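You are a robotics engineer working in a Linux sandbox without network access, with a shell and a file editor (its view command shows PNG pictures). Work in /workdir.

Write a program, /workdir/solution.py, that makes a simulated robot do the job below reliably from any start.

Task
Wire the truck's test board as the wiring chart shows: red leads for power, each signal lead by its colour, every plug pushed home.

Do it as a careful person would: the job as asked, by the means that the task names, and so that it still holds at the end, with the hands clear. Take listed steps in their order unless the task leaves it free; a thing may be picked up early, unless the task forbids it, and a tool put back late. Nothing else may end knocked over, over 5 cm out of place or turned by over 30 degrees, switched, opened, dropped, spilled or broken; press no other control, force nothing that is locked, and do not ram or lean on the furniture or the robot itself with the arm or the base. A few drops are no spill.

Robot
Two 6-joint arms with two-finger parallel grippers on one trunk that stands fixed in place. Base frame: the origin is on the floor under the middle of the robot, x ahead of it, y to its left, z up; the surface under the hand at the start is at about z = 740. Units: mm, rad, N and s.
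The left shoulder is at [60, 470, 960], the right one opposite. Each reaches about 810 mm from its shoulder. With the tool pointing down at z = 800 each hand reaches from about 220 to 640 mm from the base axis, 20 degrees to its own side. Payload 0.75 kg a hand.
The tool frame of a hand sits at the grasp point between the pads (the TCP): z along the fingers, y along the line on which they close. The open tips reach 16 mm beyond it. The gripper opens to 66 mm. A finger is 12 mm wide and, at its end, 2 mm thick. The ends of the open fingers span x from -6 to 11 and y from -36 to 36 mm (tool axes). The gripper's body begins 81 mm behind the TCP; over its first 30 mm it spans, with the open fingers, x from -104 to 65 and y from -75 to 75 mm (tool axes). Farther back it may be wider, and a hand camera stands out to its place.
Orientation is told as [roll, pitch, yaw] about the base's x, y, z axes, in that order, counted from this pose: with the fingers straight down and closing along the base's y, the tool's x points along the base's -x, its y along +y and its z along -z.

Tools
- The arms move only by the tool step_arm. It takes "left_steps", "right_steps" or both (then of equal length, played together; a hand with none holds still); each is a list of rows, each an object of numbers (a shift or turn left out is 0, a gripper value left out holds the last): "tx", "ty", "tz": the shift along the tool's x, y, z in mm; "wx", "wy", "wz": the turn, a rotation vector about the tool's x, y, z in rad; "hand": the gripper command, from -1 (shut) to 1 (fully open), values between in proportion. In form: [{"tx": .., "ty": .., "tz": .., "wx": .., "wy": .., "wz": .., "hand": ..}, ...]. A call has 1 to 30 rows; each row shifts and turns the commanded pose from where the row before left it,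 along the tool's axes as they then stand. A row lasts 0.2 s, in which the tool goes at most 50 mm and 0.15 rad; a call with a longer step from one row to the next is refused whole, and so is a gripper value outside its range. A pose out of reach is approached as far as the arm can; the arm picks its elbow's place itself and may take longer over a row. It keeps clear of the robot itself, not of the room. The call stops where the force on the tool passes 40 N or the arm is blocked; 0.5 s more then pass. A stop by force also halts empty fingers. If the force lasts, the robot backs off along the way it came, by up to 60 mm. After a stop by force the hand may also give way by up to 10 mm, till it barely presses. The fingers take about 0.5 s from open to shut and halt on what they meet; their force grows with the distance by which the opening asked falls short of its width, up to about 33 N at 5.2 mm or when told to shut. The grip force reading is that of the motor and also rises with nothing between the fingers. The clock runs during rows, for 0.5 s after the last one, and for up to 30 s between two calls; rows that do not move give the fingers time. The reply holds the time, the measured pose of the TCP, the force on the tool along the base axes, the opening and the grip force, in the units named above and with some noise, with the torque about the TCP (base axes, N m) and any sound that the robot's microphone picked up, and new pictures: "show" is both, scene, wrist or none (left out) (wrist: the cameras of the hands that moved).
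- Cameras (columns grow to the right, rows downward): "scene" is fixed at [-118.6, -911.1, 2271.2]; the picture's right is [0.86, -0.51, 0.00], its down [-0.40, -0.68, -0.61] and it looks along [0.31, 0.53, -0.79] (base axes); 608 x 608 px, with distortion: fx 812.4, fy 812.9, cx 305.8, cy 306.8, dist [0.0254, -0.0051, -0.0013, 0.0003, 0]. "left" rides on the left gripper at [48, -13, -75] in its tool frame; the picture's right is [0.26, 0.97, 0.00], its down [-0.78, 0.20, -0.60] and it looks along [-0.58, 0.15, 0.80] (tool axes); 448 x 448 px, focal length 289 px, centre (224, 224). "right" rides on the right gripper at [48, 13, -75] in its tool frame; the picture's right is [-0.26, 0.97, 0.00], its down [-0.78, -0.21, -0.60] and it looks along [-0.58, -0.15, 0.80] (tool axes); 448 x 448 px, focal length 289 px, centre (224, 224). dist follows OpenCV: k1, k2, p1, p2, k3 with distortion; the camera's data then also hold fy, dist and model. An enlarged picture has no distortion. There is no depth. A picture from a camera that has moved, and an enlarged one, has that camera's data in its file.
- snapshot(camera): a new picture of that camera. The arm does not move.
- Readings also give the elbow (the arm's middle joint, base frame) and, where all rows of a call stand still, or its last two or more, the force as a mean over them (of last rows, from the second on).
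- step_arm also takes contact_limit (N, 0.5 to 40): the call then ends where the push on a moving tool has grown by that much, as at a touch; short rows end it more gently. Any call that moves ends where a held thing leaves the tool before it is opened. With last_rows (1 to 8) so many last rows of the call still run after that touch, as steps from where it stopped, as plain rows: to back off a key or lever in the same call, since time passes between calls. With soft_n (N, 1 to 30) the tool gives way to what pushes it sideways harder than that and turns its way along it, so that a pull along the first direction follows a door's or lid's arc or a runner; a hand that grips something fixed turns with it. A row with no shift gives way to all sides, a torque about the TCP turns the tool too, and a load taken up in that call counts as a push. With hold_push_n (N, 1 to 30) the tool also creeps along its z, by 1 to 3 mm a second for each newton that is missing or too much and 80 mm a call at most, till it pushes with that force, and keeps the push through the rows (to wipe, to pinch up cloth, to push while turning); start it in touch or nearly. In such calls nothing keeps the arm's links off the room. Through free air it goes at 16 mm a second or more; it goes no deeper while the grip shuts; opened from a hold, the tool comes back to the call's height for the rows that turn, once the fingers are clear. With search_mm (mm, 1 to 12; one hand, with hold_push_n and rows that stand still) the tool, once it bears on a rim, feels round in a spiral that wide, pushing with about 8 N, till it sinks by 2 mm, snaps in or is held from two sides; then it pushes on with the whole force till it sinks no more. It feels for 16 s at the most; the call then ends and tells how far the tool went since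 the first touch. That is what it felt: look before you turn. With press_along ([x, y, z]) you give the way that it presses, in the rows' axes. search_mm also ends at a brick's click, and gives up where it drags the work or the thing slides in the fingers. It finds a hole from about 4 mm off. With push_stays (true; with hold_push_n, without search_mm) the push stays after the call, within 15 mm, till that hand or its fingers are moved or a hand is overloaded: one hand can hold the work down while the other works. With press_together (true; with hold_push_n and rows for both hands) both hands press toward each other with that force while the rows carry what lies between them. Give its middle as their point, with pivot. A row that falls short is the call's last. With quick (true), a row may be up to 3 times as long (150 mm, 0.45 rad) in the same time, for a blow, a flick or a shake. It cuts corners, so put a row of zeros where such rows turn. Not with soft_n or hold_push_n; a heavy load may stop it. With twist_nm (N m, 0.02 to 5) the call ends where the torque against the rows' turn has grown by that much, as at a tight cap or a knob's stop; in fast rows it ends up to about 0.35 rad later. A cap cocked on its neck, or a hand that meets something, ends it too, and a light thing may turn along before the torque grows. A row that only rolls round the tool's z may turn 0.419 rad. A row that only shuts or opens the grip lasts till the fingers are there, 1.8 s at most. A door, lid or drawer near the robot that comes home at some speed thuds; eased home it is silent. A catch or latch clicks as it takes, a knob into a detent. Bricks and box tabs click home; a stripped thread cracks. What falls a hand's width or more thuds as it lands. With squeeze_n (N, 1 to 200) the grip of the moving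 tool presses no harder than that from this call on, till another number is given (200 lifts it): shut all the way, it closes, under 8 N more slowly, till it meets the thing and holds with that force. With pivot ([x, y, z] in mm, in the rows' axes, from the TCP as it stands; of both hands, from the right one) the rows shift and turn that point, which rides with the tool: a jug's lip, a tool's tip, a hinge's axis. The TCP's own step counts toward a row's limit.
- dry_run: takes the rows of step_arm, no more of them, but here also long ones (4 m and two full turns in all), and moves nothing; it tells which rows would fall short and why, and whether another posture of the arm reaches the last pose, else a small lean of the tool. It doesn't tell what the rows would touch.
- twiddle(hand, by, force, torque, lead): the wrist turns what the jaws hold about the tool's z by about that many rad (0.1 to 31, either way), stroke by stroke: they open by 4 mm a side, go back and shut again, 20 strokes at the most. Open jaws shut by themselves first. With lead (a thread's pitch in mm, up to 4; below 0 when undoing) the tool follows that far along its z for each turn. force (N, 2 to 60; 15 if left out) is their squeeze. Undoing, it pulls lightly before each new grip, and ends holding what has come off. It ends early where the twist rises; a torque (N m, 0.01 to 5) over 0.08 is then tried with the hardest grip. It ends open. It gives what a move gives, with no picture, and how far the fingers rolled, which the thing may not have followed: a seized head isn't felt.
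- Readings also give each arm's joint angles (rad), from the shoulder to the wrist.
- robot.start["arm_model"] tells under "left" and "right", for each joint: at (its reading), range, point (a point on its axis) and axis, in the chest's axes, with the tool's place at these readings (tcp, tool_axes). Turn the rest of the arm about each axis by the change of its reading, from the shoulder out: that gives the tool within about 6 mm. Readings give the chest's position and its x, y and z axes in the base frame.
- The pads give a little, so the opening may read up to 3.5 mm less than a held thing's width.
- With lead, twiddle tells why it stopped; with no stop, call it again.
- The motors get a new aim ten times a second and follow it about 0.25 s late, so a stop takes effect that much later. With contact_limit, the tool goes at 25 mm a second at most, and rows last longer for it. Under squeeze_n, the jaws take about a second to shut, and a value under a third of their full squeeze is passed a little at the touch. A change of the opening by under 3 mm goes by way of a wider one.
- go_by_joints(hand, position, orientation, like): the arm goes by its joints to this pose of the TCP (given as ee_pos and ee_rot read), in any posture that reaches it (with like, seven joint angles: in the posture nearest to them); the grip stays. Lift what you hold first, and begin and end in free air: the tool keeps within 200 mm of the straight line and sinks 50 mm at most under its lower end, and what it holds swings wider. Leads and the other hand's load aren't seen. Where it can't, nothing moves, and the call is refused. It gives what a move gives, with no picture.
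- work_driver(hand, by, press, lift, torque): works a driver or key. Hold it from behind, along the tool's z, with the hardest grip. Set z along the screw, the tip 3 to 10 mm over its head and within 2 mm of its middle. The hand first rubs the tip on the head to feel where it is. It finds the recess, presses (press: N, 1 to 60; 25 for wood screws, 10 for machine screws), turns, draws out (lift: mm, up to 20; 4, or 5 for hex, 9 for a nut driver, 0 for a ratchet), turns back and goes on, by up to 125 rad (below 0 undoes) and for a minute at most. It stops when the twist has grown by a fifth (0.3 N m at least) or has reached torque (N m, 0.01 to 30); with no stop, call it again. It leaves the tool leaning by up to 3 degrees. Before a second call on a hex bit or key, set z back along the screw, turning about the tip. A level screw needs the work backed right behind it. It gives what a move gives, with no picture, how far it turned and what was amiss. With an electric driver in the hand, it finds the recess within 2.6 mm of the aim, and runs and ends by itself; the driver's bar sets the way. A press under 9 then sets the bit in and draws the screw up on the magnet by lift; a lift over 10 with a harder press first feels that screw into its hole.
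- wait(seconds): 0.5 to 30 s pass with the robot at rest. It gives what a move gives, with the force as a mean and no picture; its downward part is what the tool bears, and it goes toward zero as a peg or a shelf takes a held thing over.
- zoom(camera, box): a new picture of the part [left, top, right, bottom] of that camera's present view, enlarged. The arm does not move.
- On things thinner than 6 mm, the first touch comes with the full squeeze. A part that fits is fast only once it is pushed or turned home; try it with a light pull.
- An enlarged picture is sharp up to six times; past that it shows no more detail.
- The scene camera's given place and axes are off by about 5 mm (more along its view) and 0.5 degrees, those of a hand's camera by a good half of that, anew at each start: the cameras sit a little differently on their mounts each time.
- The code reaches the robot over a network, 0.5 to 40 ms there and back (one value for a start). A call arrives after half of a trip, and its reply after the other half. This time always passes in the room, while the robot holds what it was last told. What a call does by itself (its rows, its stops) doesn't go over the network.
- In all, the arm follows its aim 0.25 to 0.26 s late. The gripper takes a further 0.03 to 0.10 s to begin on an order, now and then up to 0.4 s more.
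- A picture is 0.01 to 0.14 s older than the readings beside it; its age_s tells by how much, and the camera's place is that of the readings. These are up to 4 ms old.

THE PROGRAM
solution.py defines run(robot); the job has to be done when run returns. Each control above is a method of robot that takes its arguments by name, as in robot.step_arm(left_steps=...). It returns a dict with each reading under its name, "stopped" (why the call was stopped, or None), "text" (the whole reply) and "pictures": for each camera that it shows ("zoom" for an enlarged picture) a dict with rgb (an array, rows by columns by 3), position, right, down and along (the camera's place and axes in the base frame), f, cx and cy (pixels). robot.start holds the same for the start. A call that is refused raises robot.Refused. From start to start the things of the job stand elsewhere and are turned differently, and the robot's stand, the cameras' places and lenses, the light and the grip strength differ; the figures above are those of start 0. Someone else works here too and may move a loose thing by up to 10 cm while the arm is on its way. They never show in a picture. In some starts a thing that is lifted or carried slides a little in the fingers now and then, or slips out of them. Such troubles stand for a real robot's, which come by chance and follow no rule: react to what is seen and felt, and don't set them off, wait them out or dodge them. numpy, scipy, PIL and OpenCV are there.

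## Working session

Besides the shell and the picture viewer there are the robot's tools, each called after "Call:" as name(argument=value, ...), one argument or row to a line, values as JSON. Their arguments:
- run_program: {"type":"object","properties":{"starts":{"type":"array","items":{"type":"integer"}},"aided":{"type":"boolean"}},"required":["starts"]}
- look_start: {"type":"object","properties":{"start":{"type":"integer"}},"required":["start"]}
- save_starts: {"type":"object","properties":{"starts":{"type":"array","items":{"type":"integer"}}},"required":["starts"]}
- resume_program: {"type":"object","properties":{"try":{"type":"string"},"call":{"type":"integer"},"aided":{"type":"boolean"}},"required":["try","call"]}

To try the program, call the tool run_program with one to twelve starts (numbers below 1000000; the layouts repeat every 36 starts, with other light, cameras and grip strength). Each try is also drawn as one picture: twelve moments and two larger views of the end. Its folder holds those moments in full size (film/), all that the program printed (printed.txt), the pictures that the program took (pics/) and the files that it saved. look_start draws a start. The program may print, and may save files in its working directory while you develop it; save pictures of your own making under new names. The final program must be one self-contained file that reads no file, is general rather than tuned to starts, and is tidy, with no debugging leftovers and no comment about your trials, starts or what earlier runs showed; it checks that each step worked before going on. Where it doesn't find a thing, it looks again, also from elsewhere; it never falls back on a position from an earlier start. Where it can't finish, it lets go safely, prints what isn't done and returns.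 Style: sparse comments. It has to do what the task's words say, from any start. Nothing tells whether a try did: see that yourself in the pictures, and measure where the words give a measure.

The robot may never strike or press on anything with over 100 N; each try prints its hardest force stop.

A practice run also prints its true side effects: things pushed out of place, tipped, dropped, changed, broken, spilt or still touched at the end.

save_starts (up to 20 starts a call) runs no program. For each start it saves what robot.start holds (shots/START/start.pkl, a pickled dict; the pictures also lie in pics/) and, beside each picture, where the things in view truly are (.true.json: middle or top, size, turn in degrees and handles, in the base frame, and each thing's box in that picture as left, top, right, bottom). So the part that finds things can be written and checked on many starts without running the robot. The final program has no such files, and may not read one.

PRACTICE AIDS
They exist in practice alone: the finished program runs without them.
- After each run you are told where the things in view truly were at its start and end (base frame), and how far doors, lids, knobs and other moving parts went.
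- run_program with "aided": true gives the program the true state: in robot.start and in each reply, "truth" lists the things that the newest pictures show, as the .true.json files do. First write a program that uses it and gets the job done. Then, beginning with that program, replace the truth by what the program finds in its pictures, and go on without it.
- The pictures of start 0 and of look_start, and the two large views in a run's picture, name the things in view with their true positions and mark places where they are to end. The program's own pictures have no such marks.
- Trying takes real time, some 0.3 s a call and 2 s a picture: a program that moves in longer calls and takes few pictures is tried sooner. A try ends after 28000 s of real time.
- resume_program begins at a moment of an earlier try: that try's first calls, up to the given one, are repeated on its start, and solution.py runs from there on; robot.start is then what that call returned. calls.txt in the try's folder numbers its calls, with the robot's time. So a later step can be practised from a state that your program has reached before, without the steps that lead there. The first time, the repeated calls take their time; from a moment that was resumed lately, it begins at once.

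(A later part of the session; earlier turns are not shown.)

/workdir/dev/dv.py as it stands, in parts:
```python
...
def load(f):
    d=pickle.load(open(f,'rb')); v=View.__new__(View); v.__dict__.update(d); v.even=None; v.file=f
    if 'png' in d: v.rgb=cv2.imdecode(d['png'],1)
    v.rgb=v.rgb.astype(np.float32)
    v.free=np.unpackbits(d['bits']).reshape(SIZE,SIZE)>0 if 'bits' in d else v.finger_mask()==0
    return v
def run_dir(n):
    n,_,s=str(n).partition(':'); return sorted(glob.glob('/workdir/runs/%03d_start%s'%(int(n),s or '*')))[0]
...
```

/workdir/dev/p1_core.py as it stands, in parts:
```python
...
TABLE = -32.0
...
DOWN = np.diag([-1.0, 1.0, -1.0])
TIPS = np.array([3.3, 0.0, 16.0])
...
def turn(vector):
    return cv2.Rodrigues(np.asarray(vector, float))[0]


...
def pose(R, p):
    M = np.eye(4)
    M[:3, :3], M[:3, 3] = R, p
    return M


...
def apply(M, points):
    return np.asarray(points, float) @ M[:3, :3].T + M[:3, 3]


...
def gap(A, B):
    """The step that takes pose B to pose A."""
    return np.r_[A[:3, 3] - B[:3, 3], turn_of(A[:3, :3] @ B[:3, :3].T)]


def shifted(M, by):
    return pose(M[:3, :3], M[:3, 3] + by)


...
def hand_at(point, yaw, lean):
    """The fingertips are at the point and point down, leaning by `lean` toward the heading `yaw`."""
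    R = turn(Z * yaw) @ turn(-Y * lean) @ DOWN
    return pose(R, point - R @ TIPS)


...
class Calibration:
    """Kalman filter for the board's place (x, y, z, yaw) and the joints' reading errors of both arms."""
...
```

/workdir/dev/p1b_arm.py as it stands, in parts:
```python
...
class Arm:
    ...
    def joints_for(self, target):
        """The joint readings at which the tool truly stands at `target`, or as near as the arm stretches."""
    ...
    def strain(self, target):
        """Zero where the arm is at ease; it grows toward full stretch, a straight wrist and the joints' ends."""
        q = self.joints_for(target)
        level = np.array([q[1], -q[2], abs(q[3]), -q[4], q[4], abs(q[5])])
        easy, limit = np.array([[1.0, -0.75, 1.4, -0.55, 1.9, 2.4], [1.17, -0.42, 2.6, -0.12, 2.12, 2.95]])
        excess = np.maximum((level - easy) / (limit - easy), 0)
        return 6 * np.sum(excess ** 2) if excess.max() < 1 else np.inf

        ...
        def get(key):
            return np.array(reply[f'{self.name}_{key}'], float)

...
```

```bash
cd /workdir; grep -v ' push \| pre \| try \| zoom \|STOP' runs/015_start0/notes.txt | sed -n '60,330p' | cut -c1-150
```

```text
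 433 v72  held 0.46 [ 4.5  0.2 15.3] [-0.5  0.6 -0. ] [-8.1  1.5  3.3] 10.4
 516 v81 plan black 13 [ -10. -521.] 0 deg cost 1.1 right 20 [0. 0. 0.] None
 521 v82  hover 0.67 [ -21.9 -522.7  -27.2] [   2.5   34.6 -176.3]
 527 v82  down [6.2 0.9 4.9] [ 0.8 -0.5  1.1]
 528 v82  bad grip 0.0
 540 v84 plan black 13 [ -82. -521.] 0 deg cost 1.4 right 10 [0. 0. 0.] None
 544 v85  hover 0.80 [ -95.2 -523.3  -27.2] [ -1.2 -36.5 175.9]
 550 v85  down [1.7 0.8 2.9] [-0.8  0.1  1.8]
 551 v85  bad grip 0.0
 563 v87 plan black 13 [-170. -523.] 180 deg cost 8.6 right 5 None [-150. -147.]
 567 v88  hover 0.74 [-171.8 -524.2  -27.1] [   3.9   42.1 -173.2]
 569 v88  down [ 1.3 -1.1  2.1] [-6.8 -0.6 13.3]
 570 v88  bad grip 0.0
 582 v90 plan black 13 [  -8. -521.] 0 deg cost 2.8 right 20 [0. 0. 0.] None
 587 v91  hover 0.64 [  -5.6 -522.1  -27.3] [   7.1   36.1 -173.7]
 593 v91  down [3.2 6.9 1.7] [-0.5  0.7 13.8]
 594 v91  bad grip 0.0
 606 v93 plan black 13 [-150. -521.] 0 deg cost 2.2 right 5 [0. 0. 0.] None
 610 v94  hover 0.64 [-158.9 -523.   -27.3] [  3.6 -32.1 176.5]
 617 v94  down [1.7 0.5 1.5] [-2.2 -1.  12.9]
 618 v94  bad grip 0.0
 629 v96 plan green 15 [ -96. -109.] 0 deg cost 0.1 right 25 [0. 0. 0.] None
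 632 v97  hover 0.90 [ -97.2 -110.3  -27.9] [-0.4  2.8 -3.2]
 634 v97  down [-0.5  1.9  1. ] [-5.9 -3.3  6.5]
 636 v98  held 0.50 [ 4.4 -0.  11.5] [ 0.8 -0.  -1.5] [-4.7  1.8  3.2] 10.4
 639 v99  front True 0.64 [-10.1   1.    2.5] [ 0.6  0.6  1.8 -0.7  0.5  1. ]
 639 v100  held 0.63 [ 4.5 -0.2 12. ] [ 0.1 -0.1  0.4] [-9.4 -1.6  4.5] 10.4
 654 v101 plan green 18 [ -98. -137.] 60 deg cost 0.5 right 20 [0. 0. 0.] None
 658 v102  hover 0.84 [ -99.8 -137.1  -27.6] [-2.4  3.1 64.3]
 659 v102  down [ 2.3 -0.4  0.8] [-4.7 -4.1  4. ]
 662 v103  held 0.48 [ 5.3 -0.2 11.4] [ 0.6 -0.2 -0.6] [-9.5  3.   5. ] 10.4
 666 v104  front True 0.61 [-11.2   0.7   2.7] [ 0.3  0.5  2.  -0.4  0.4  0.5]
 666 v105  held 0.84 [ 5.3 -0.1 11.6] [-0.   0.   0.2] [-15.8  -1.4   5.9] 10.4
 695 v107 plan orange 16 [-172. -249.] -10 deg cost 0.5 right 25 [0. 0. 0.] None
 698 v108  hover 0.94 [-172.3 -250.   -27.5] [-0.1  3.1 -7.3]
 700 v108  down [1.2 1.7 2.3] [-6.  -2.7 10.7]
 702 v109  held 0.75 [ 5.8 -0.2 14.7] [ 0.3 -0.2  1.1] [-18.8  -2.4   9.3] 10.4
 705 v110  front True 0.68 [-11.9  -0.9   0.4] [ 0.5  0.5  1.8 -0.4  0.5  0.7]
 705 v111  held 0.89 [ 6.1 -0.1 14. ] [ 0.3  0.  -0.6] [-5.4  1.6  2.8] 10.4
 720 v112 plan orange 19 [-162. -297.] 0 deg cost 1.6 right 10 [0. 0. 0.] None
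 724 v113  hover 0.93 [-163.9 -298.5  -27.2] [-0.7  4.6 -2.2]
 725 v113  down [ 0.9 -0.1  0.7] [-7.4 -2.2 10.8]
 727 v114  held 0.80 [ 2.1 -0.  10.1] [ 0.2 -0.  -2. ] [20.9  4.  -3.4] 10.4
 731 v115  front True 0.71 [-12.7  -2.3  -1.7] [ 0.2  0.5  1.9 -0.1  0.6  0.1]
 731 v116  held 0.87 [ 2.2 -0.  10. ] [ 0.2 -0.  -0. ] [ 7.4  0.7 -2. ] 10.4
 759 v117  pairs [(5, 6, 56), (4, 8, 45), (2, 3, 75), (0, 1, 60)]
 759 v118 plan yellow 7 [-44. 163.] 0 deg cost 0.0 left 30 [-0. -0. -0.] None
 764 v119  hover 0.89 [-43.9 163.8 -30.6] [ 2.8 -1.6 -2.8]
 766 v119  down [ 2.3 -6.1  4.5] [-1.2  1.4  1.1]
 768 v120  held 0.94 [11.2  0.3 13.4] [ 4.3  0.3 -3.1] [1.5 0.6 2. ] 14.8
 771 v121  front True 0.72 [-12.4  -4.2   3.7] [ 0.8  0.8  1.3 -0.6  0.8  1.2]
 771 v122  held 0.93 [11.3  0.3 13. ] [ 0.2 -0.1 -0.4] [-0.1  0.2 -0.1] 14.8
 844 v130  pairs [(5, 6, 35), (3, 7, 45), (2, 4, 32), (0, 1, 34)]
 844 v131 plan yellow 7 [-66.  99.] 0 deg cost 0.0 left 30 [-0. -0. -0.] None
 848 v132  hover 0.78 [-68.7 103.1 -22.8] [ 3.7 -9.7 -1.7]
 850 v132  down [ 3.2 -3.1  6.2] [-3.6  2.7  3.8]
 852 v133  held 0.42 [ 7.4  0.9 13.7] [-0.9  0.9 -4. ] [-1.5 16.1 -2.4] 14.8
 855 v134  front True 0.75 [-8.  -0.5  1. ] [ 0.9  0.8  1.5 -1.2  0.6  1.8]
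 855 v135  held 0.49 [ 6.4  0.8 12.3] [-1.1 -0.1 -1.4] [-1.5 -1.6  0.9] 14.8
 932 v143  pairs [(7, 8, 34), (4, 6, 40), (3, 5, 36), (2, 9, 42), (0, 1, 42)]
 932 v144 plan yellow 7 [-60. 105.] 0 deg cost 0.0 left 30 [-0. -0. -0.] None
 937 v145  hover 0.95 [-64.9 106.3 -28.8] [-0.7 -0.3  2.3]
 939 v145  down [ 3.4 -2.6  4.6] [-2.4  3.2  3.1]
 941 v146  held 0.92 [ 9.   0.1 13.9] [ 1.6  0.1 -2.4] [-1.3 -0.6  0.8] 14.8
 944 v147  front True 0.71 [-8.4 -3.7  3.2] [ 0.8  0.8  1.3 -0.5  0.7  1.2]
 944 v148  held 0.93 [ 9.   0.1 13.9] [ 0. -0. -0.] [-0.2 -0.   0.2] 14.8
1012 v156  pairs [(7, 8, 20), (4, 9, 42), (3, 6, 46), (2, 5, 32), (0, 1, 44)]
1012 v157 plan yellow 7 [-60. 103.] 0 deg cost 0.0 left 30 [-0. -0. -0.] None
1017 v158  hover 0.95 [-61.8 106.4 -28.9] [-0.8 -0.3  4.1]
1019 v158  down [ 2.1 -2.5  6.5] [-4.1  3.8  5.9]
1021 v159  held 0.93 [ 9.5  0.  16.1] [ 2.2  0.  -2.6] [ 0.5  0.8 -0.2] 14.8
1023 v160  front True 0.76 [-9.8 -0.4  2.2] [ 0.8  0.8  1.3 -0.6  0.7  1.2]
1023 v161  held 0.92 [ 9.6  0.  16. ] [ 0.1 -0.  -0.1] [-0.1  0.   0.1] 14.8
1093 v169  pairs [(5, 8, 41), (4, 6, 32), (3, 7, 19), (2, 9, 14), (0, 1, 29)]
1093 v170 plan yellow 7 [-66. 103.] 0 deg cost 0.0 left 30 [-0. -0. -0.] None
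1098 v171  hover 0.95 [-66.7 105.3 -29. ] [-0.4 -0.4  1.5]
1099 v171  down [1.8 0.2 1.6] [-2.9  2.6  1.4]
1102 v172  held 0.92 [ 6.4  0.1 12.3] [ 1.9  0.1 -2.2] [-0.2  0.4  0.1] 14.8
1104 v173  front True 0.65 [-8.8 -1.4  1.5] [ 0.8  0.8  1.3 -0.6  0.7  1.2]
1104 v174  held 0.90 [ 6.3  0.1 12.4] [-0.1  0.1  0.2] [-0.2 -0.2  0.1] 14.8
1168 v182  pairs [(6, 9, 50), (4, 5, 14), (3, 7, 34), (2, 8, 9), (0, 1, 34)]
1168 v183 plan yellow 7 [-66. 105.] 0 deg cost 0.0 left 30 [-0. -0. -0.] None
1173 v184  hover 0.95 [-67.4 106.1 -29. ] [-0.2 -0.2  2. ]
1175 v184  down [ 1.  -1.2  1.7] [-5.6  4.2  5.9]
1177 v185  held 0.92 [ 5.7  0.1 12.6] [ 1.8  0.1 -2.4] [ 0.1 -0.8  0.3] 14.8
1180 v186  front True 0.70 [-10.7  -0.2   0.8] [ 0.8  0.8  1.3 -0.5  0.7  1.2]
1180 v187  held 0.92 [ 5.9  0.  12.4] [ 0.1 -0.  -0.2] [ 0.   0.  -0.1] 14.8
1238 v195  pairs [(6, 7, 45), (4, 9, 14), (3, 5, 35), (2, 8, 44), (0, 1, 34)]
1238 v196 plan yellow 7 [-64. 103.] 0 deg cost 0.0 left 30 [-0. -0. -0.] None
1244 v197  hover 0.95 [-65.1 104.1 -29.5] [ 0.6 -0.6  0.8]
1246 v197  down [ 2.8 -1.1  1.8] [-2.8  2.3  1.1]
1248 v198  held 0.92 [ 7.8  0.1 12.4] [ 2.3  0.1 -1.8] [0.4 0.6 0.8] 14.8
1250 v199  front True 0.69 [-9.9  0.8  0.8] [ 0.8  0.8  1.3 -0.6  0.7  1.2]
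1250 v200  held 0.90 [ 7.9  0.1 12.3] [ 0.1 -0.  -0.1] [-0.   0.  -0.1] 14.8
1308 v208  pairs [(6, 7, 45), (4, 9, 14), (3, 5, 33), (2, 8, 36), (0, 1, 36)]
1308 v209 plan yellow 8 [-44.  83.] 10 deg cost 0.0 left 30 [-0. -0. -0.] None
1313 v210  hover 0.84 [-45.1  85.6 -28.9] [ 0.2  2.2 12. ]
1315 v210  down [ 5.7 -2.5  7.9] [-2.7  1.8  5.3]
1317 v211  held 0.94 [12.1  0.3 14.8] [ 1.5  0.3 -3.4] [1.  8.4 2.1] 14.8
1320 v212  front True 0.83 [-8.5  0.3  2.9] [ 0.9  0.9  1.2 -0.8  0.8  1.4]
1320 v213  held 0.92 [12.1  0.2 14.7] [ 0.1 -0.  -0.2] [-0.3  0.1  0.2] 14.8
1394 v221  pairs [(6, 7, 34), (4, 5, 43), (3, 8, 67), (0, 1, 42)]
1394 v222 plan yellow 8 [-56.  31.] -10 deg cost 0.0 left 30 [-0. -0. -0.] None
1400 v223  hover 0.96 [-57.9  34.4 -28.4] [-0.1  0.  -2.2]
1402 v223  down [ 1.5 -1.6  1.4] [-3.1  2.8  2.2]
1404 v224  held 0.85 [ 5.6  0.1 12.1] [ 1.3  0.1 -2.3] [-1.2  0.9 -1.3] 14.8
1406 v225  front True 0.71 [-10.9  -0.8   1.6] [ 0.9  0.9  1.2 -0.6  0.8  1.2]
1406 v226  held 0.90 [ 5.6  0.1 12.1] [-0. -0.  0.] [-0.1 -0.2  0.3] 14.8
1466 v234  pairs [(5, 6, 34), (4, 8, 57), (3, 7, 30), (0, 1, 41)]
1466 v235 plan yellow 8 [-60.  55.] 10 deg cost 0.0 left 30 [-0. -0. -0.] None
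1471 v236  hover 0.26 [-57.7  55.9 -25.8] [ 14.6 -21.8 -17.7]
1473 v236  down [ 2.4 -3.2 10.4] [-4.8  5.4  7.6]
1476 v237  held 0.37 [16.6 -2.1  9.2] [  5.8  -2.1 -11.9] [-1.1 -6.6 -8.1] 15.9
1478 v238  front True 0.81 [-10.8   0.1  -0.3] [ 0.8  1.   1.  -0.3  0.9  0.8]
1478 v239  held 0.92 [16.7 -1.1  7.3] [ 0.1  1.  -1.9] [-17.4   4.4   3.3] 15.9
1528 v247  pairs [(7, 9, 53), (5, 6, 43), (4, 8, 46), (2, 3, 27), (0, 1, 40)]
1528 v248 plan yellow 8 [-56.  63.] -10 deg cost 0.0 left 30 [-0. -0. -0.] None
1532 v249  hover 0.59 [-81.2  61.8 -22. ] [ 4.7 -5.7 18.4]
1535 v249  down [ 3.6 -5.1  4.7] [-5.   3.4  6.1]
1537 v250  held 0.21 [ 7.6 -1.1 15.4] [ 1.5 -1.1 -1.7] [-6.2 11.8  3.1] 14.8
1540 v251  front True 0.73 [-8.  -2.   3.7] [ 0.9  0.8  1.4 -1.   0.6  1.7]
1540 v252  held 0.15 [ 6.   0.1 13.7] [-1.6  1.1 -1.7] [-1.1  0.8  0.2] 14.8
1598 v260  pairs [(5, 6, 29), (4, 8, 57), (2, 7, 27), (0, 1, 39)]
1598 v261 plan yellow 8 [-50.  35.] -10 deg cost 0.0 left 30 [-0. -0. -0.] None
1602 v262  hover 0.96 [-52.8  37.8 -29.5] [  0.6  -0.7 -12. ]
1604 v262  down [ 2.9 -1.9  4.9] [-2.2  1.3  1.9]
1606 v263  held 0.93 [ 7.3  0.1 15.5] [-0.3  0.1 -1.1] [0.6 0.8 1. ] 14.8
1609 v264  front True 0.80 [-10.6   0.5   2.5] [ 0.9  0.9  1.1 -0.6  0.8  1.2]
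1609 v265  held 0.92 [ 7.5  0.1 15.1] [ 0.2 -0.1 -0.3] [-0.1  0.3 -0. ] 14.8
1667 v273  pairs [(8, 9, 38), (6, 7, 28), (4, 5, 75), (1, 3, 42), (0, 2, 49)]
1667 v274 plan yellow 8 [-72.  57.] 0 deg cost 0.0 left 30 [-0. -0. -0.] None
1672 v275  hover 0.96 [-72.5  61.1 -29.4] [ 0.7 -0.6 -0.3]
1674 v275  down [ 1.4 -0.4  3.3] [-2.8  2.   1.3]
1676 v276  held 0.85 [ 6.9  0.2 13.9] [ 1.8  0.2 -2.3] [-0.1  0.   0.4] 14.8
1679 v277  front True 0.78 [-9.9  0.5  1.8] [ 0.9  0.9  1.1 -0.5  0.8  1.2]
1679 v278  held 0.91 [ 7.1  0.1 13.5] [ 0.2 -0.1 -0.4] [ 0.2  0.2 -0. ] 14.8
1737 v286  pairs [(8, 9, 60), (4, 7, 30), (1, 2, 34), (0, 3, 53)]
1737 v287 plan yellow 8 [-72.  59.] 0 deg cost 0.0 left 30 [-0. -0. -0.] None
1742 v288  hover 0.94 [-71.9  65.2 -29.5] [ 1.1 -0.7  0.4]
1744 v288  down [3.  0.4 3.5] [-2.9  2.2  0.9]
1746 v289  held 0.78 [ 8.9  0.2 13.6] [ 2.4  0.2 -1.9] [-0.9 -0.3 -0.9] 14.8
1749 v290  front True 0.80 [-8.2  2.3  2. ] [ 0.9  0.9  1.1 -0.5  0.8  1.1]
1749 v291  held 0.93 [ 9.2  0.  13.1] [ 0.2 -0.2 -0.5] [0.4 0.4 0.2] 14.8
1808 v299  pairs [(6, 8, 31), (5, 7, 25), (1, 2, 42), (0, 3, 21)]
1808 v300 plan yellow 4 [-22. 223.] 0 deg cost 0.3 left 25 [-0. -0. -0.] None
1813 v301  hover 0.96 [-21.2 225.5 -29.3] [ 1.  -1.4 -0.6]
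1815 v301  down [-0.7  2.5  2. ] [-1.  1.  1.]
1817 v302  held 0.93 [ 5.5  0.1 14.1] [ 3.2  0.1 -1.6] [-2.1  0.6 -0.4] 14.8
1820 v303  front True 0.75 [-12.5   2.4  -0.1] [ 0.6  0.6  1.8 -0.5  0.5  1. ]
1820 v304  held 0.92 [ 5.5  0.1 14. ] [ 0.   0.  -0.1] [ 0.1 -0.   0. ] 14.8
1834 v304  pairs [(7, 9, 26), (4, 8, 48), (2, 3, 31), (0, 1, 28)]
1834 v305 plan yellow 2 [-22. 261.] 0 deg cost 0.6 left 20 [-0. -0. -0.] None
1839 v306  hover 0.95 [-21.  267.6 -29.4] [ 0.9 -1.7 -0.9]
1841 v306  down [-1.   1.4  1.3] [-5.6  2.3  6.5]
1843 v307  held 0.92 [ 4.   0.1 13.4] [ 2.3  0.1 -1.3] [ 0.2 -0.   0.3] 14.8
1846 v308  front False 0.00 [-12.5   1.2   0.5] [ 0.4  0.5  1.9 -0.3  0.5  0.6]
1846 v309  held 0.92 [ 4.   0.1 13.4] [0. 0. 0.] [-0.1  0.2 -0. ] 14.8
1862 v309  pairs [(2, 7, 60), (1, 3, 37), (0, 4, 40)]
1862 v310 plan yellow 5 [-114.  191.] -40 deg cost 1.1 left 15 [-0. -0. -0.] None
1867 v311  hover 0.92 [-112.   194.   -29.6] [ -0.8  -0.1 -37.4]
1869 v311  down [ 2.  -1.7  1.1] [-7.   5.4  9.8]
1871 v312  held 0.93 [ 5.5  0.1 10.5] [ 1.8  0.1 -2.9] [-1.1  0.5  2.2] 15.2
1874 v313  front True 0.68 [-12.8   1.7  -3.3] [ 0.6  0.7  1.5 -0.2  0.8  0.8]
1874 v314  held 0.93 [ 5.6  0.1 10.4] [ 0.1 -0.  -0.1] [ 0.1 -0.3  0. ] 15.2
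1940 v322  pairs [(1, 2, 29), (0, 3, 28)]
1940 v323 plan yellow 5 [-74.  57.] 0 deg cost 0.0 left 30 [-0. -0. -0.] None
1946 v324  hover 0.95 [-73.5  60.4 -29.1] [ 0.2 -0.3 -0.9]
1948 v324  down [3.3 1.  2.4] [-5.   4.9  5.8]
1950 v325  held 0.86 [ 8.1  0.2 11.9] [ 1.9  0.2 -2.5] [-0.4  0.2 -0.5] 14.8
1953 v326  front True 0.72 [-11.8   2.    0.8] [ 0.7  0.7  1.7 -0.7  0.5  1.2]
1953 v327  held 0.91 [ 8.2  0.1 11.6] [ 0.1 -0.2 -0.3] [0.3 0.1 0.3] 14.8
2028 v335  pairs [(3, 6, 41), (0, 1, 21)]
2028 v336 plan yellow 5 [-78. 175.] -20 deg cost 0.7 left 20 [-0. -0. -0.] None
2033 v337  hover 0.40 [-75.4 174.2 -28.6] [  8.4  -3.1 -27.2]
2035 v337  down [ 7.9 -1.8  9.7] [-6.9  5.5 12.6]
2042 v338  held 0.36 [11.  -0.5 23.8] [-2.4 -0.5  4.6] [-3.8 -7.3 -2.3] 16.3
2045 v339  front True 0.78 [-10.7   0.9  -1.2] [ 0.6  0.7  1.4 -0.1  0.8  0.5]
2045 v340  held 0.22 [ 9.9 -0.7 24.6] [-1.1 -0.3  0.8] [-12.3   0.1   2.8] 16.3
2123 v348  pairs [(5, 6, 24), (0, 1, 30)]
2123 v349 plan yellow 5 [-74. 181.] -10 deg cost 0.4 left 20 [-0. -0. -0.] None
2128 v350  hover 0.64 [-76.1 181.9 -24.3] [ -2.6 -13.7 -14. ]
2130 v350  down [ 4.4 -0.6  9.6] [-9.8  4.8 17.5]
2132 v351  held 0.66 [12.9 -1.5  9.5] [  2.8  -1.5 -10.9] [ 5.6 -6.4 -1.4] 14.8
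2135 v352  front True 0.71 [-11.7   0.9  -1.6] [ 0.6  0.8  1.3 -0.2  0.9  0.7]
2135 v353  held 0.90 [11.9 -0.2 12.1] [-0.9  1.3  2.6] [-6.8 -3.2 -1.2] 14.8
2192 v361  pairs [(2, 3, 24), (0, 1, 27)]
2192 v362 plan yellow 5 [-72. 185.] 0 deg cost 0.2 left 25 [-0. -0. -0.] None
2198 v363  hover 0.82 [-73.6 187.8 -24.5] [ -0.5 -12.9  -3.2]
2199 v363  down [ 2.5 -0.1  1.6] [-1.5  1.6  1.9]
2202 v364  held 0.50 [6.1 0.3 9.3] [ 0.9  0.3 -4.7] [-11.4  -3.7   6.3] 14.8
2204 v365  front True 0.76 [-10.3   2.    2.5] [ 0.6  0.6  1.7 -0.1  0.4  0.7]
2204 v366  held 0.93 [6.5 0.  5.8] [ 0.4 -0.3 -3.6] [ 8.9 -5.3 -3.8] 14.8
2275 v374  pairs [(5, 6, 50), (0, 1, 41)]
2275 v375 plan yellow 5 [-70. 179.] -10 deg cost 0.4 left 20 [-0. -0. -0.] None
2280 v376  hover 0.70 [-70.3 182.6 -23.6] [ -1.9 -19.5  -8.1]
2282 v376  down [ 1.1 -3.8  1.6] [-2.5  2.   1.8]
2284 v377  held 0.40 [ 6.3 -0.7  7.8] [ 2.  -0.7 -6.3] [-9.6  1.9  6.4] 15.2
2287 v378  front True 0.70 [-10.5  -4.9   2.2] [ 0.6  0.6  1.6 -0.2  0.4  0.8]
2287 v379  held 0.93 [ 5.6 -0.1  5.9] [-0.7  0.6 -1.9] [  5.1 -10.4  -3.6] 15.2
2356 v387  pairs [(3, 6, 52), (2, 7, 37), (0, 1, 40)]
2356 v388 plan yellow 5 [-72. 193.] 0 deg cost 0.3 left 25 [-0. -0. -0.] None
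2361 v389  hover 0.88 [-70.4 192.3 -25.2] [-22.5  -4.3   0.2]
2363 v389  down [ 1.4 -1.   1.6] [-5.1  4.2  5.2]
2365 v390  held 0.91 [4.2 0.1 9.1] [ 0.2  0.1 -5.3] [20.7 -3.5 -7.7] 16.6
2368 v391  front True 0.65 [-9.5 -1.   0.3] [ 0.8  0.9  1.2 -0.6  1.1  1. ]
2368 v392  held 0.92 [4.4 0.  8.9] [ 0.2 -0.  -0.2] [-0.3 -0.1 -0.1] 16.6
2401 v395  pairs [(4, 5, 60), (0, 1, 38)]
2401 v396 plan yellow 3 [-62. 241.] 80 deg cost 0.3 left 20 [-0. -0. -0.] None
2407 v397  hover 0.59 [-64.1 248.4 -29.4] [-3.7 10.8 70.9]
2409 v397  down [ 1.6 -8.   8.3] [ 0.8 -1.5 10.6]
2412 v398  held 0.76 [-1.8  0.3 21.2] [-0.2  0.3 -2.1] [-3.2  2.4  0.7] 14.8
2416 v398 HEARD pop
2416 v399  front True 0.59 [-11.6  -1.3   0.2] [ 0.5  0.5  1.9 -0.3  0.4  0.7]
2416 v400  held 0.73 [-2.1  0.4 21.5] [-0.3  0.1  0.3] [ 0.4 -0.7 -0.4] 14.8
2497 v408  pairs [(5, 6, 75), (3, 7, 49), (0, 1, 33)]
2497 v409 plan yellow 0 [-60. 419.] -10 deg cost 2.2 left 15 [-0. -0. -0.] None
2502 v410  hover 0.93 [-60.5 424.2 -29.7] [ 0.4 -0.6 -9.6]
2504 v410  down [-1.4 -1.2  1.1] [-9.8  1.8 14.4]
2506 v411  held 0.92 [ 1.7 -0.  11.6] [ 1.7 -0.  -2.9] [-1.8 -1.2  2.2] 15.2
2509 v412  front True 0.69 [-12.2   0.1  -3.5] [0.2 0.5 1.9 0.  0.5 0.2]
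2509 v413  held 0.92 [ 1.8 -0.1 11.4] [ 0.1 -0.  -0.1] [-0.  -0.1  0. ] 15.2
2528 v414  pairs [(4, 5, 57), (3, 6, 16), (2, 7, 67)]
2528 v415 plan yellow 3 [-24. 365.] 0 deg cost 1.0 left 15 [-0. -0. -0.] None
2533 v416  hover 0.96 [-23.9 367.8 -28.7] [ 0.3 -0.4  2.6]
2535 v416  down [-1.2 -0.1  1.2] [-14.    3.1  10.9]
2538 v417  held 0.92 [ 1.   0.  12.3] [ 1.1  0.  -2.2] [-0.5  0.1  0.7] 14.8
2541 v418  front True 0.64 [-9.  -0.5  0.5] [ 0.5  0.6  1.7 -0.2  0.6  0.6]
2541 v419  held 0.92 [ 1.1 -0.  12.2] [ 0.1 -0.  -0.2] [ 0.1  0.3 -0.1] 14.8
```

```bash
cd /workdir; python3 dev/dv.py 15 3-14 && echo ok
```

```text
ok
```

View /workdir/out/m.png

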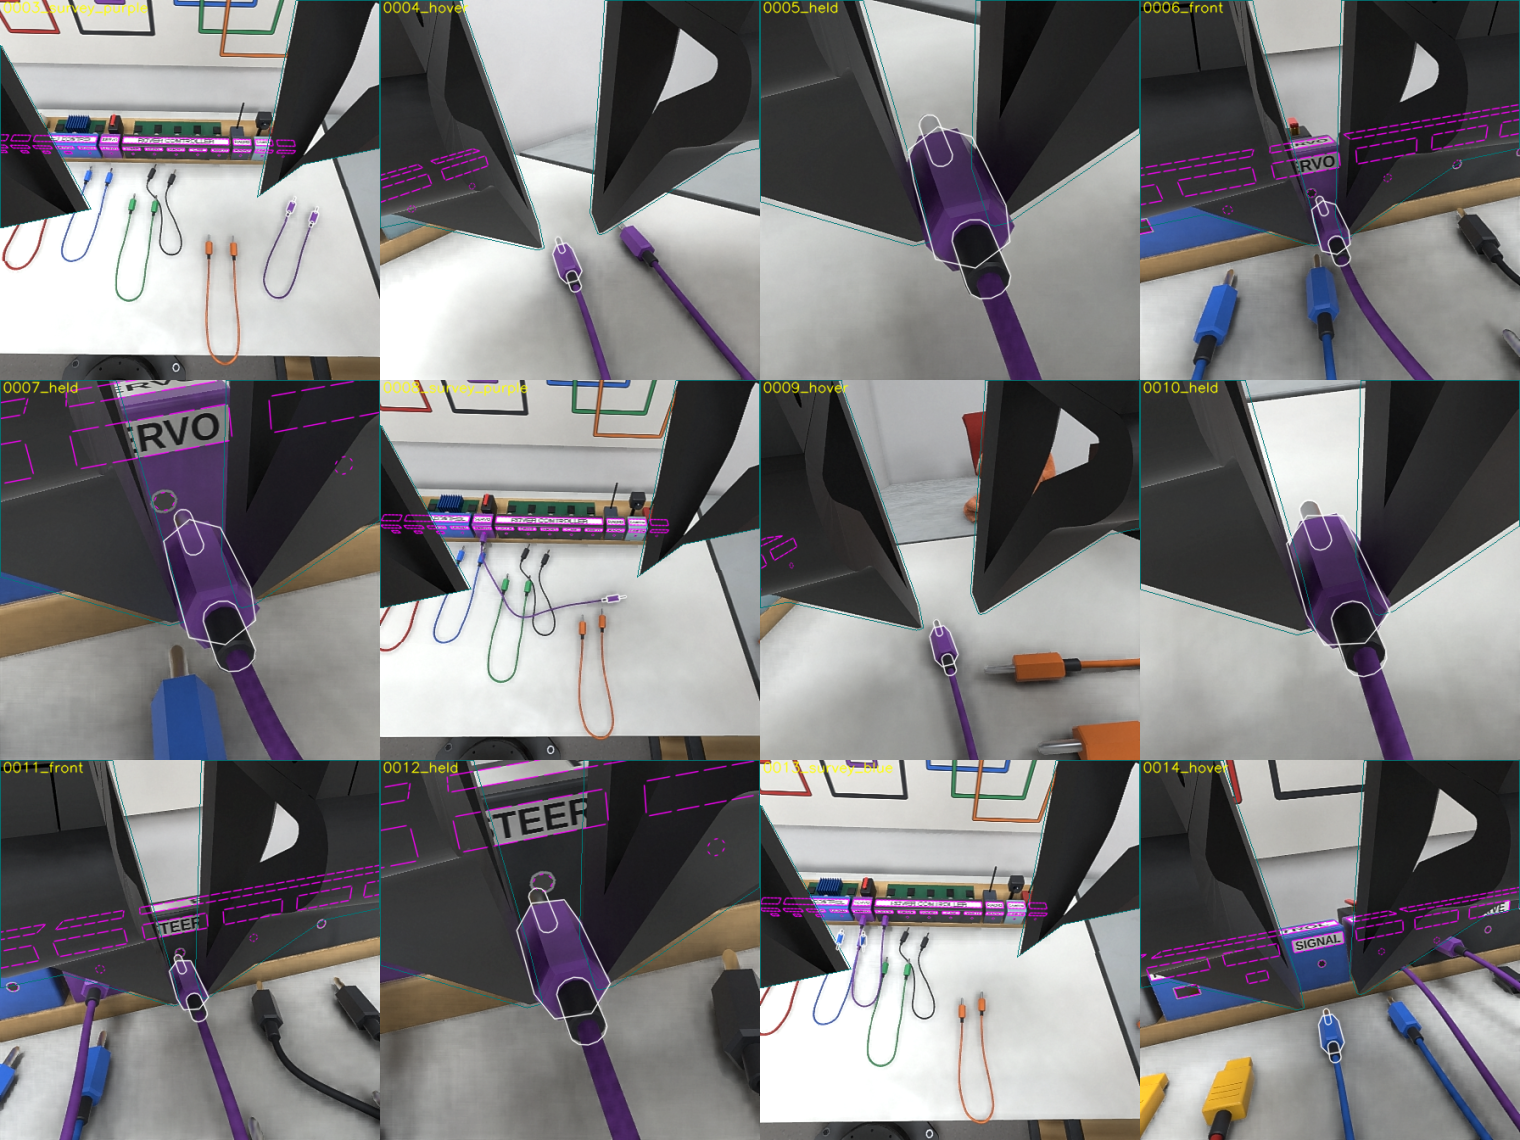

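```bash
cd /workdir; sed -n 5,9p runs/015_start0/calls.txt | cut -c1-600; cat dev/n10.py | head -50; python3 dev/dv.py 15 56-59,69-72 raw
```

```text
5 3.7 s zoom
6 5.3 s step_arm
7 5.4 s snapshot
8 6.0 s zoom
9 8.3 s step_arm
from dv import *
np.set_printoptions(precision=1)
st,log,mv=pickle.load(open(run_dir(sys.argv[1])+'/log.pkl','rb'))
class Rb: pass
r=Rb(); r.start=st; a=Arm(r,'left',Calibration())
last=None; n=0
for i,(free,before,goal,aim,q,way,state) in enumerate(mv):
    if i<380: continue
    if free and np.abs(goal-before).max()<.06 and way[1]>0:
        n+=1
        if n%3==0:
            g=gap(a.forward(aim)[0],a.forward(q)[0]); print(i,q.round(2).tolist(),'lag',np.round((aim-q)*1e3).astype(int),'cart',g[:3],g[3:]*1e3)
```

View /workdir/out/m.png

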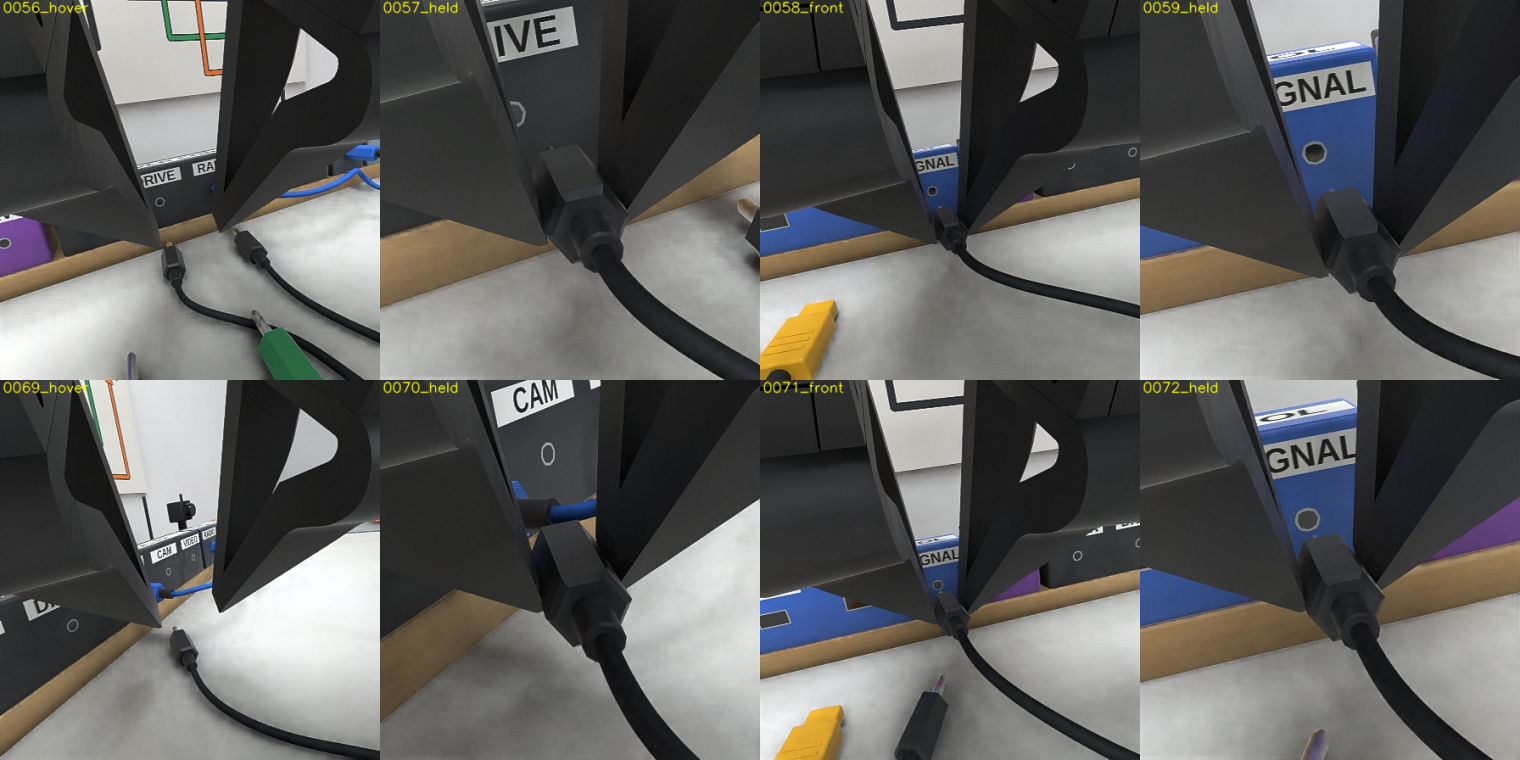

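```bash
cd /workdir/dev; cat > o1.py <<'E'
from dv import *
np.set_printoptions(precision=1)
st,log,mv=pickle.load(open(run_dir(15)+'/log.pkl','rb'))
def P(r,n): return pose(Rotation.from_euler('xyz',r[n+'_ee_rot']).as_matrix()@DOWN,r[n+'_ee_pos'])
n='left'
for mode in ('exact','r3','r2','rotfirst'):
    C=P(st,n); out=[]
    for name,kw,r,dt in log:
        if name!='step_arm' or n+'_steps' not in kw: continue
        for row in kw[n+'_steps']:
            t=np.array([row.get(k,0) for k in ('tx','ty','tz')]); w=np.array([row.get(k,0) for k in ('wx','wy','wz')])
            if mode=='r3': w=w.round(3); t=t.round(1)
            if mode=='r2': w=w.round(4); t=t.round(2)
            if mode=='rotfirst': C=C@pose(turn(w),np.zeros(3))@pose(np.eye(3),t)
            else: C=C@pose(turn(w),t)
        if r['stopped'] or any('out of reach' in k for k in r): C=P(r,n); out.append(np.full(7,np.nan)); print('stop at',r['clock']); continue
        out.append(np.r_[r['clock'],gap(C,P(r,n))*[1,1,1,1e3,1e3,1e3]])
    out=np.array(out); print(mode)
    for part in np.array_split(out,12): print(np.nanmedian(part,0))
E
python3 o1.py
```

```text
stop at 2219.0
exact
[828.5   3.4   1.5   1.4  -1.9  -7.4   3.8]
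[969.6   2.2   1.7   2.9  -5.3  -6.4   1.4]
[1115.7    3.4   -0.9    2.4   -7.9   -4.5   -4.1]
[1269.9    2.    -1.     2.    -8.6   -2.1   -9. ]
[1417.8    3.3   -1.4    2.4  -10.9   -1.9  -16.1]
[1582.5    2.7   -0.1    3.8  -11.9   -4.8  -19.2]
[1733.9    2.     0.9    3.5  -14.    -6.1  -22.7]
[1894.2    7.1    2.1    2.    -9.1  -10.   -22.7]
[2041.1    8.4    2.5    4.7   -9.4  -12.7  -29. ]
[2185.7    3.8    1.3    3.5  -11.1   -7.4  -28.1]
[2334.     0.     1.7   -2.1   -0.9    0.    -2.8]
[2483.1    2.2    1.1   -3.8    8.5    6.2   -7.4]
stop at 2219.0
r3
[828.5   3.1   1.7   0.9   3.   -9.    6.5]
[969.6   2.3   2.    0.8  14.2 -15.3  23. ]
[1115.7    3.2    2.6    0.8   38.5  -29.5   39.9]
[1269.9    2.4    2.5   -0.7   54.5  -41.5   46.5]
[1417.8    6.1    2.9   -2.1   58.7  -47.8   63.8]
[1582.5    6.     1.7   -1.8   55.1  -54.1  100.7]
[1733.9    3.5    1.1   -1.9   60.4  -60.9  113.7]
[1894.2  -11.8    1.3    6.    78.2  -69.9  125.5]
[2041.1   -8.2    2.2    6.8   82.2  -62.3  135.3]
[2185.7   -6.4    2.     5.5   67.6  -45.   150. ]
[2334.     2.     1.9   -1.5   13.9   10.2    6.7]
[2483.1    1.1    1.4    0.2   37.7   19.4    3.9]
stop at 2219.0
r2
[828.5   3.6   1.5   1.3  -1.1  -8.3   5.5]
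[969.6   2.2   1.7   2.9  -3.8  -8.5   4.1]
[1115.7    3.7   -0.8    2.5   -7.9   -8.    -1.1]
[1269.9    1.8   -1.1    1.9   -9.    -7.7   -4.8]
[1417.8    3.7   -1.1    2.4  -13.4   -8.   -10.9]
[1582.5    3.2    0.1    3.7  -16.   -10.6  -12.8]
[1733.9    1.7    1.2    3.3  -19.3  -10.6  -14. ]
[1894.2    6.1    2.5    1.2  -14.4  -13.8  -12.6]
[2041.1    7.7    3.     3.9  -15.   -15.5  -15.8]
[2185.7    3.5    1.8    2.7  -15.3   -9.9  -13.3]
[2334.    -0.2    1.7   -2.1   -0.3   -1.9   -1.3]
[2483.1    1.5    1.    -3.8   10.4    3.3   -3.2]
stop at 2219.0
rotfirst
[828.5  14.8   7.7  22.6  -1.9  -7.4   3.8]
[969.6  78.4  36.9  87.4  -5.3  -6.4   1.4]
[1115.7  138.1   69.5  150.    -7.9   -4.5   -4.1]
[1269.9  203.4  112.8  214.3   -8.6   -2.1   -9. ]
[1417.8  263.   156.8  282.8  -10.9   -1.9  -16.1]
[1582.5  344.4  201.2  354.   -11.9   -4.8  -19.2]
[1733.9  410.9  235.5  426.5  -14.    -6.1  -22.7]
[1894.2  503.6  283.4  516.9   -9.1  -10.   -22.7]
[2041.1  543.5  313.1  570.9   -9.4  -12.7  -29. ]
[2185.7  567.4  329.2  594.7  -11.1   -7.4  -28.1]
[2334.    27.2   18.8   20.8   -0.9    0.    -2.8]
[2483.1   67.6   83.2   66.9    8.5    6.2   -7.4]
```

```bash
cd /workdir/dev; cat n5.py | head -30; cat > o2.py <<'E'
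from dv import *
st,log,mv=pickle.load(open(run_dir(15)+'/log.pkl','rb'))
class Rb: pass
r=Rb(); r.start=st; c=Calibration(); a=Arm(r,'left',c)
for H,lean in ((480,.17),(450,.1),(430,.05),(400,0.0),(400,.1),(450,0),(380,-.05)):
    out=[]
    near=np.tan(0.639+lean-0.66)*H
    for bx,by in ((483,-110),(483,90),(583,-110),(583,90)):
        c.state[:2]=bx,by
        for y in (215,):
            M=hand_at(np.zeros(3),-.26,lean); cam=M@a.nominal_mount
            M=shifted(M,np.array([-330-near,y,TABLE+H])-cam[:3,3])
            out.append((round(a.strain(M),1),a.joints_for(M).round(2)[[1,2,4]].tolist()))
    print(H,lean,'cam x %.0f'%(-330-near),'far %.0f'%(-330-near+np.tan(.639+lean)*H),apply(M,TIPS).round(),out)
E
python3 o2.py; python3 -c "
import pickle;st=pickle.load(open('/workdir/shots/0/start.pkl','rb'));print(st['arm_model']['left']['range'])
print(pickle.load(open('/workdir/out/boards.pkl','rb')))" | cut -c1-1500
```

```text
from dv import *
import time
class Rb: pass
r=Rb(); r.start=pickle.load(open('shots/0/start.pkl','rb')); j=Job(r)
for org in ((533,-10),(583,90),(583,-110),(583,-60),(583,40),(483,-60)):
    j.calibration.state[[0,1]]=org; out=[]
    for k in range(20):
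        sh=POWER if k<10 else SIGNAL
        c,a,g,sl,_=j.direct(sh,pose(np.eye(3),(-90,socket_y(k),TABLE+sh.rest)),k)
        out.append('--' if a is None else '%s%.0f%s:%.0f'%(a.name[0],np.degrees(np.arccos(-g[2,2])),'*' if sl.any() else '',c))
    print(org,*out)
    t=time.time(); p=j.plan(SIGNAL,pose(np.eye(3),(-90,-450,TABLE+5)),11); print('   ',p[0],p[1].name,None if p.place is None else p.place[:2,3],time.time()-t)
480 0.17 cam x -402 far 101 [-341.  212.  366.] [(np.float64(0.0), [0.06, 1.18, 1.83]), (np.float64(0.0), [-0.57, 1.78, 1.84]), (np.float64(0.0), [0.17, 1.04, 1.82]), (np.float64(0.0), [-0.41, 1.67, 1.74])]
450 0.1 cam x -366 far 44 [-310.  214.  332.] [(np.float64(0.0), [0.07, 1.28, 1.74]), (np.float64(0.0), [-0.54, 1.87, 1.74]), (np.float64(0.0), [0.21, 1.09, 1.77]), (np.float64(0.0), [-0.33, 1.71, 1.67])]
430 0.05 cam x -342 far 12 [-291.  215.  310.] [(np.float64(0.0), [0.09, 1.33, 1.69]), (np.float64(0.0), [-0.5, 1.92, 1.68]), (np.float64(0.0), [0.26, 1.11, 1.74]), (np.float64(0.0), [-0.26, 1.73, 1.63])]
400 0.0 cam x -322 far -24 [-275.  216.  277.] [(np.float64(0.0), [0.12, 1.4, 1.62]), (np.float64(0.0), [-0.45, 1.99, 1.6]), (np.float64(0.0), [0.3, 1.15, 1.69]), (np.float64(0.0), [-0.19, 1.77, 1.57])]
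400 0.1 cam x -362 far 3 [-306.  214.  282.] [(np.float64(0.0), [0.05, 1.47, 1.56]), (np.float64(0.0), [-0.56, 2.05, 1.58]), (np.float64(0.0), [0.19, 1.3, 1.59]), (np.float64(0.0), [-0.34, 1.89, 1.5])]
450 0 cam x -321 far 14 [-274.  216.  327.] [(np.float64(0.0), [0.15, 1.2, 1.8]), (np.float64(0.0), [-0.43, 1.8, 1.76]), (np.float64(0.0), [0.35, 0.9, 1.89]), (np.float64(0.0), [-0.18, 1.58, 1.74])]
380 -0.05 cam x -303 far -49 [-261.  217.  255.] [(np.float64(0.0), [0.16, 1.42, 1.59]), (np.float64(0.0), [-0.38, 2.01, 1.55]), (np.float64(0.0), [0.35, 1.14, 1.68]), (np.float64(0.0), [-0.12, 1.77, 1.54])]
[[-3.05433, 3.05433], [-1.81514, 1.22173], [0.0, 0.0], [0.03491, 3.10669], [-3.05433, 3.05433], [-1.8326, 2.19911], [-3.05433, 3.05433]]
{0: (np.float64(533.0505426589402), np.float64(-9.798994867040477), np.float64(-0.001999999999999863)), 1: (np.float64(532.3571326717713), np.float64(-60.30859939768992), np.float64(-0.001999999999999863)), 3: (np.float64(533.3987024623922), np.float64(-10.066026527726805), np.float64(-0.001999999999999863)), 4: (np.float64(535.9187754764307), np.float64(-9.99703245446318), np.float64(0.006000000000000144)), 6: (np.float64(533.0121419476936), np.float64(-9.945139128742937), np.float64(0.0020000000000001406)), 7: (np.float64(531.3896281615766), np.float64(-10.493703682567995), np.float64(-0.0059999999999998666)), 8: (np.float64(582.2085303458684), np.float64(-60.63121116270224), np.float64(-0.0059999999999998666)), 9: (np.float64(531.2218100347075), np.float64(-60.95434781927423), np.float64(-0.00999999999999987)), 10: (np.float64(531.4203862911055), np.float64(-10.678293483118221), np.float64(-0.0059999999999998666)), 11: (np.float64(533.5735614496884), np.float64(-9.36301208725698), np.float64(0.0020000000000001406)), 12: (np.float64(583.5352331036821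), np.float64(88.63424071829556), np.float64(0.0020000000000001406)), 13: (np.float64(581.8601830812988), np.float64(-109.83993811414894), np.float64(-0.0059999999999998666)), 14: (np.float64(531.0723526280663), np.float64(-10.658137294296523), np.float64(-0.00999999999999987)), 15: (np.float64(531.7816206261261), np.float64(-10.87883041524671), np.float64(-0.00999999999999987)), 16: (np.float64(532.3613032026929), np.float64(-1
```

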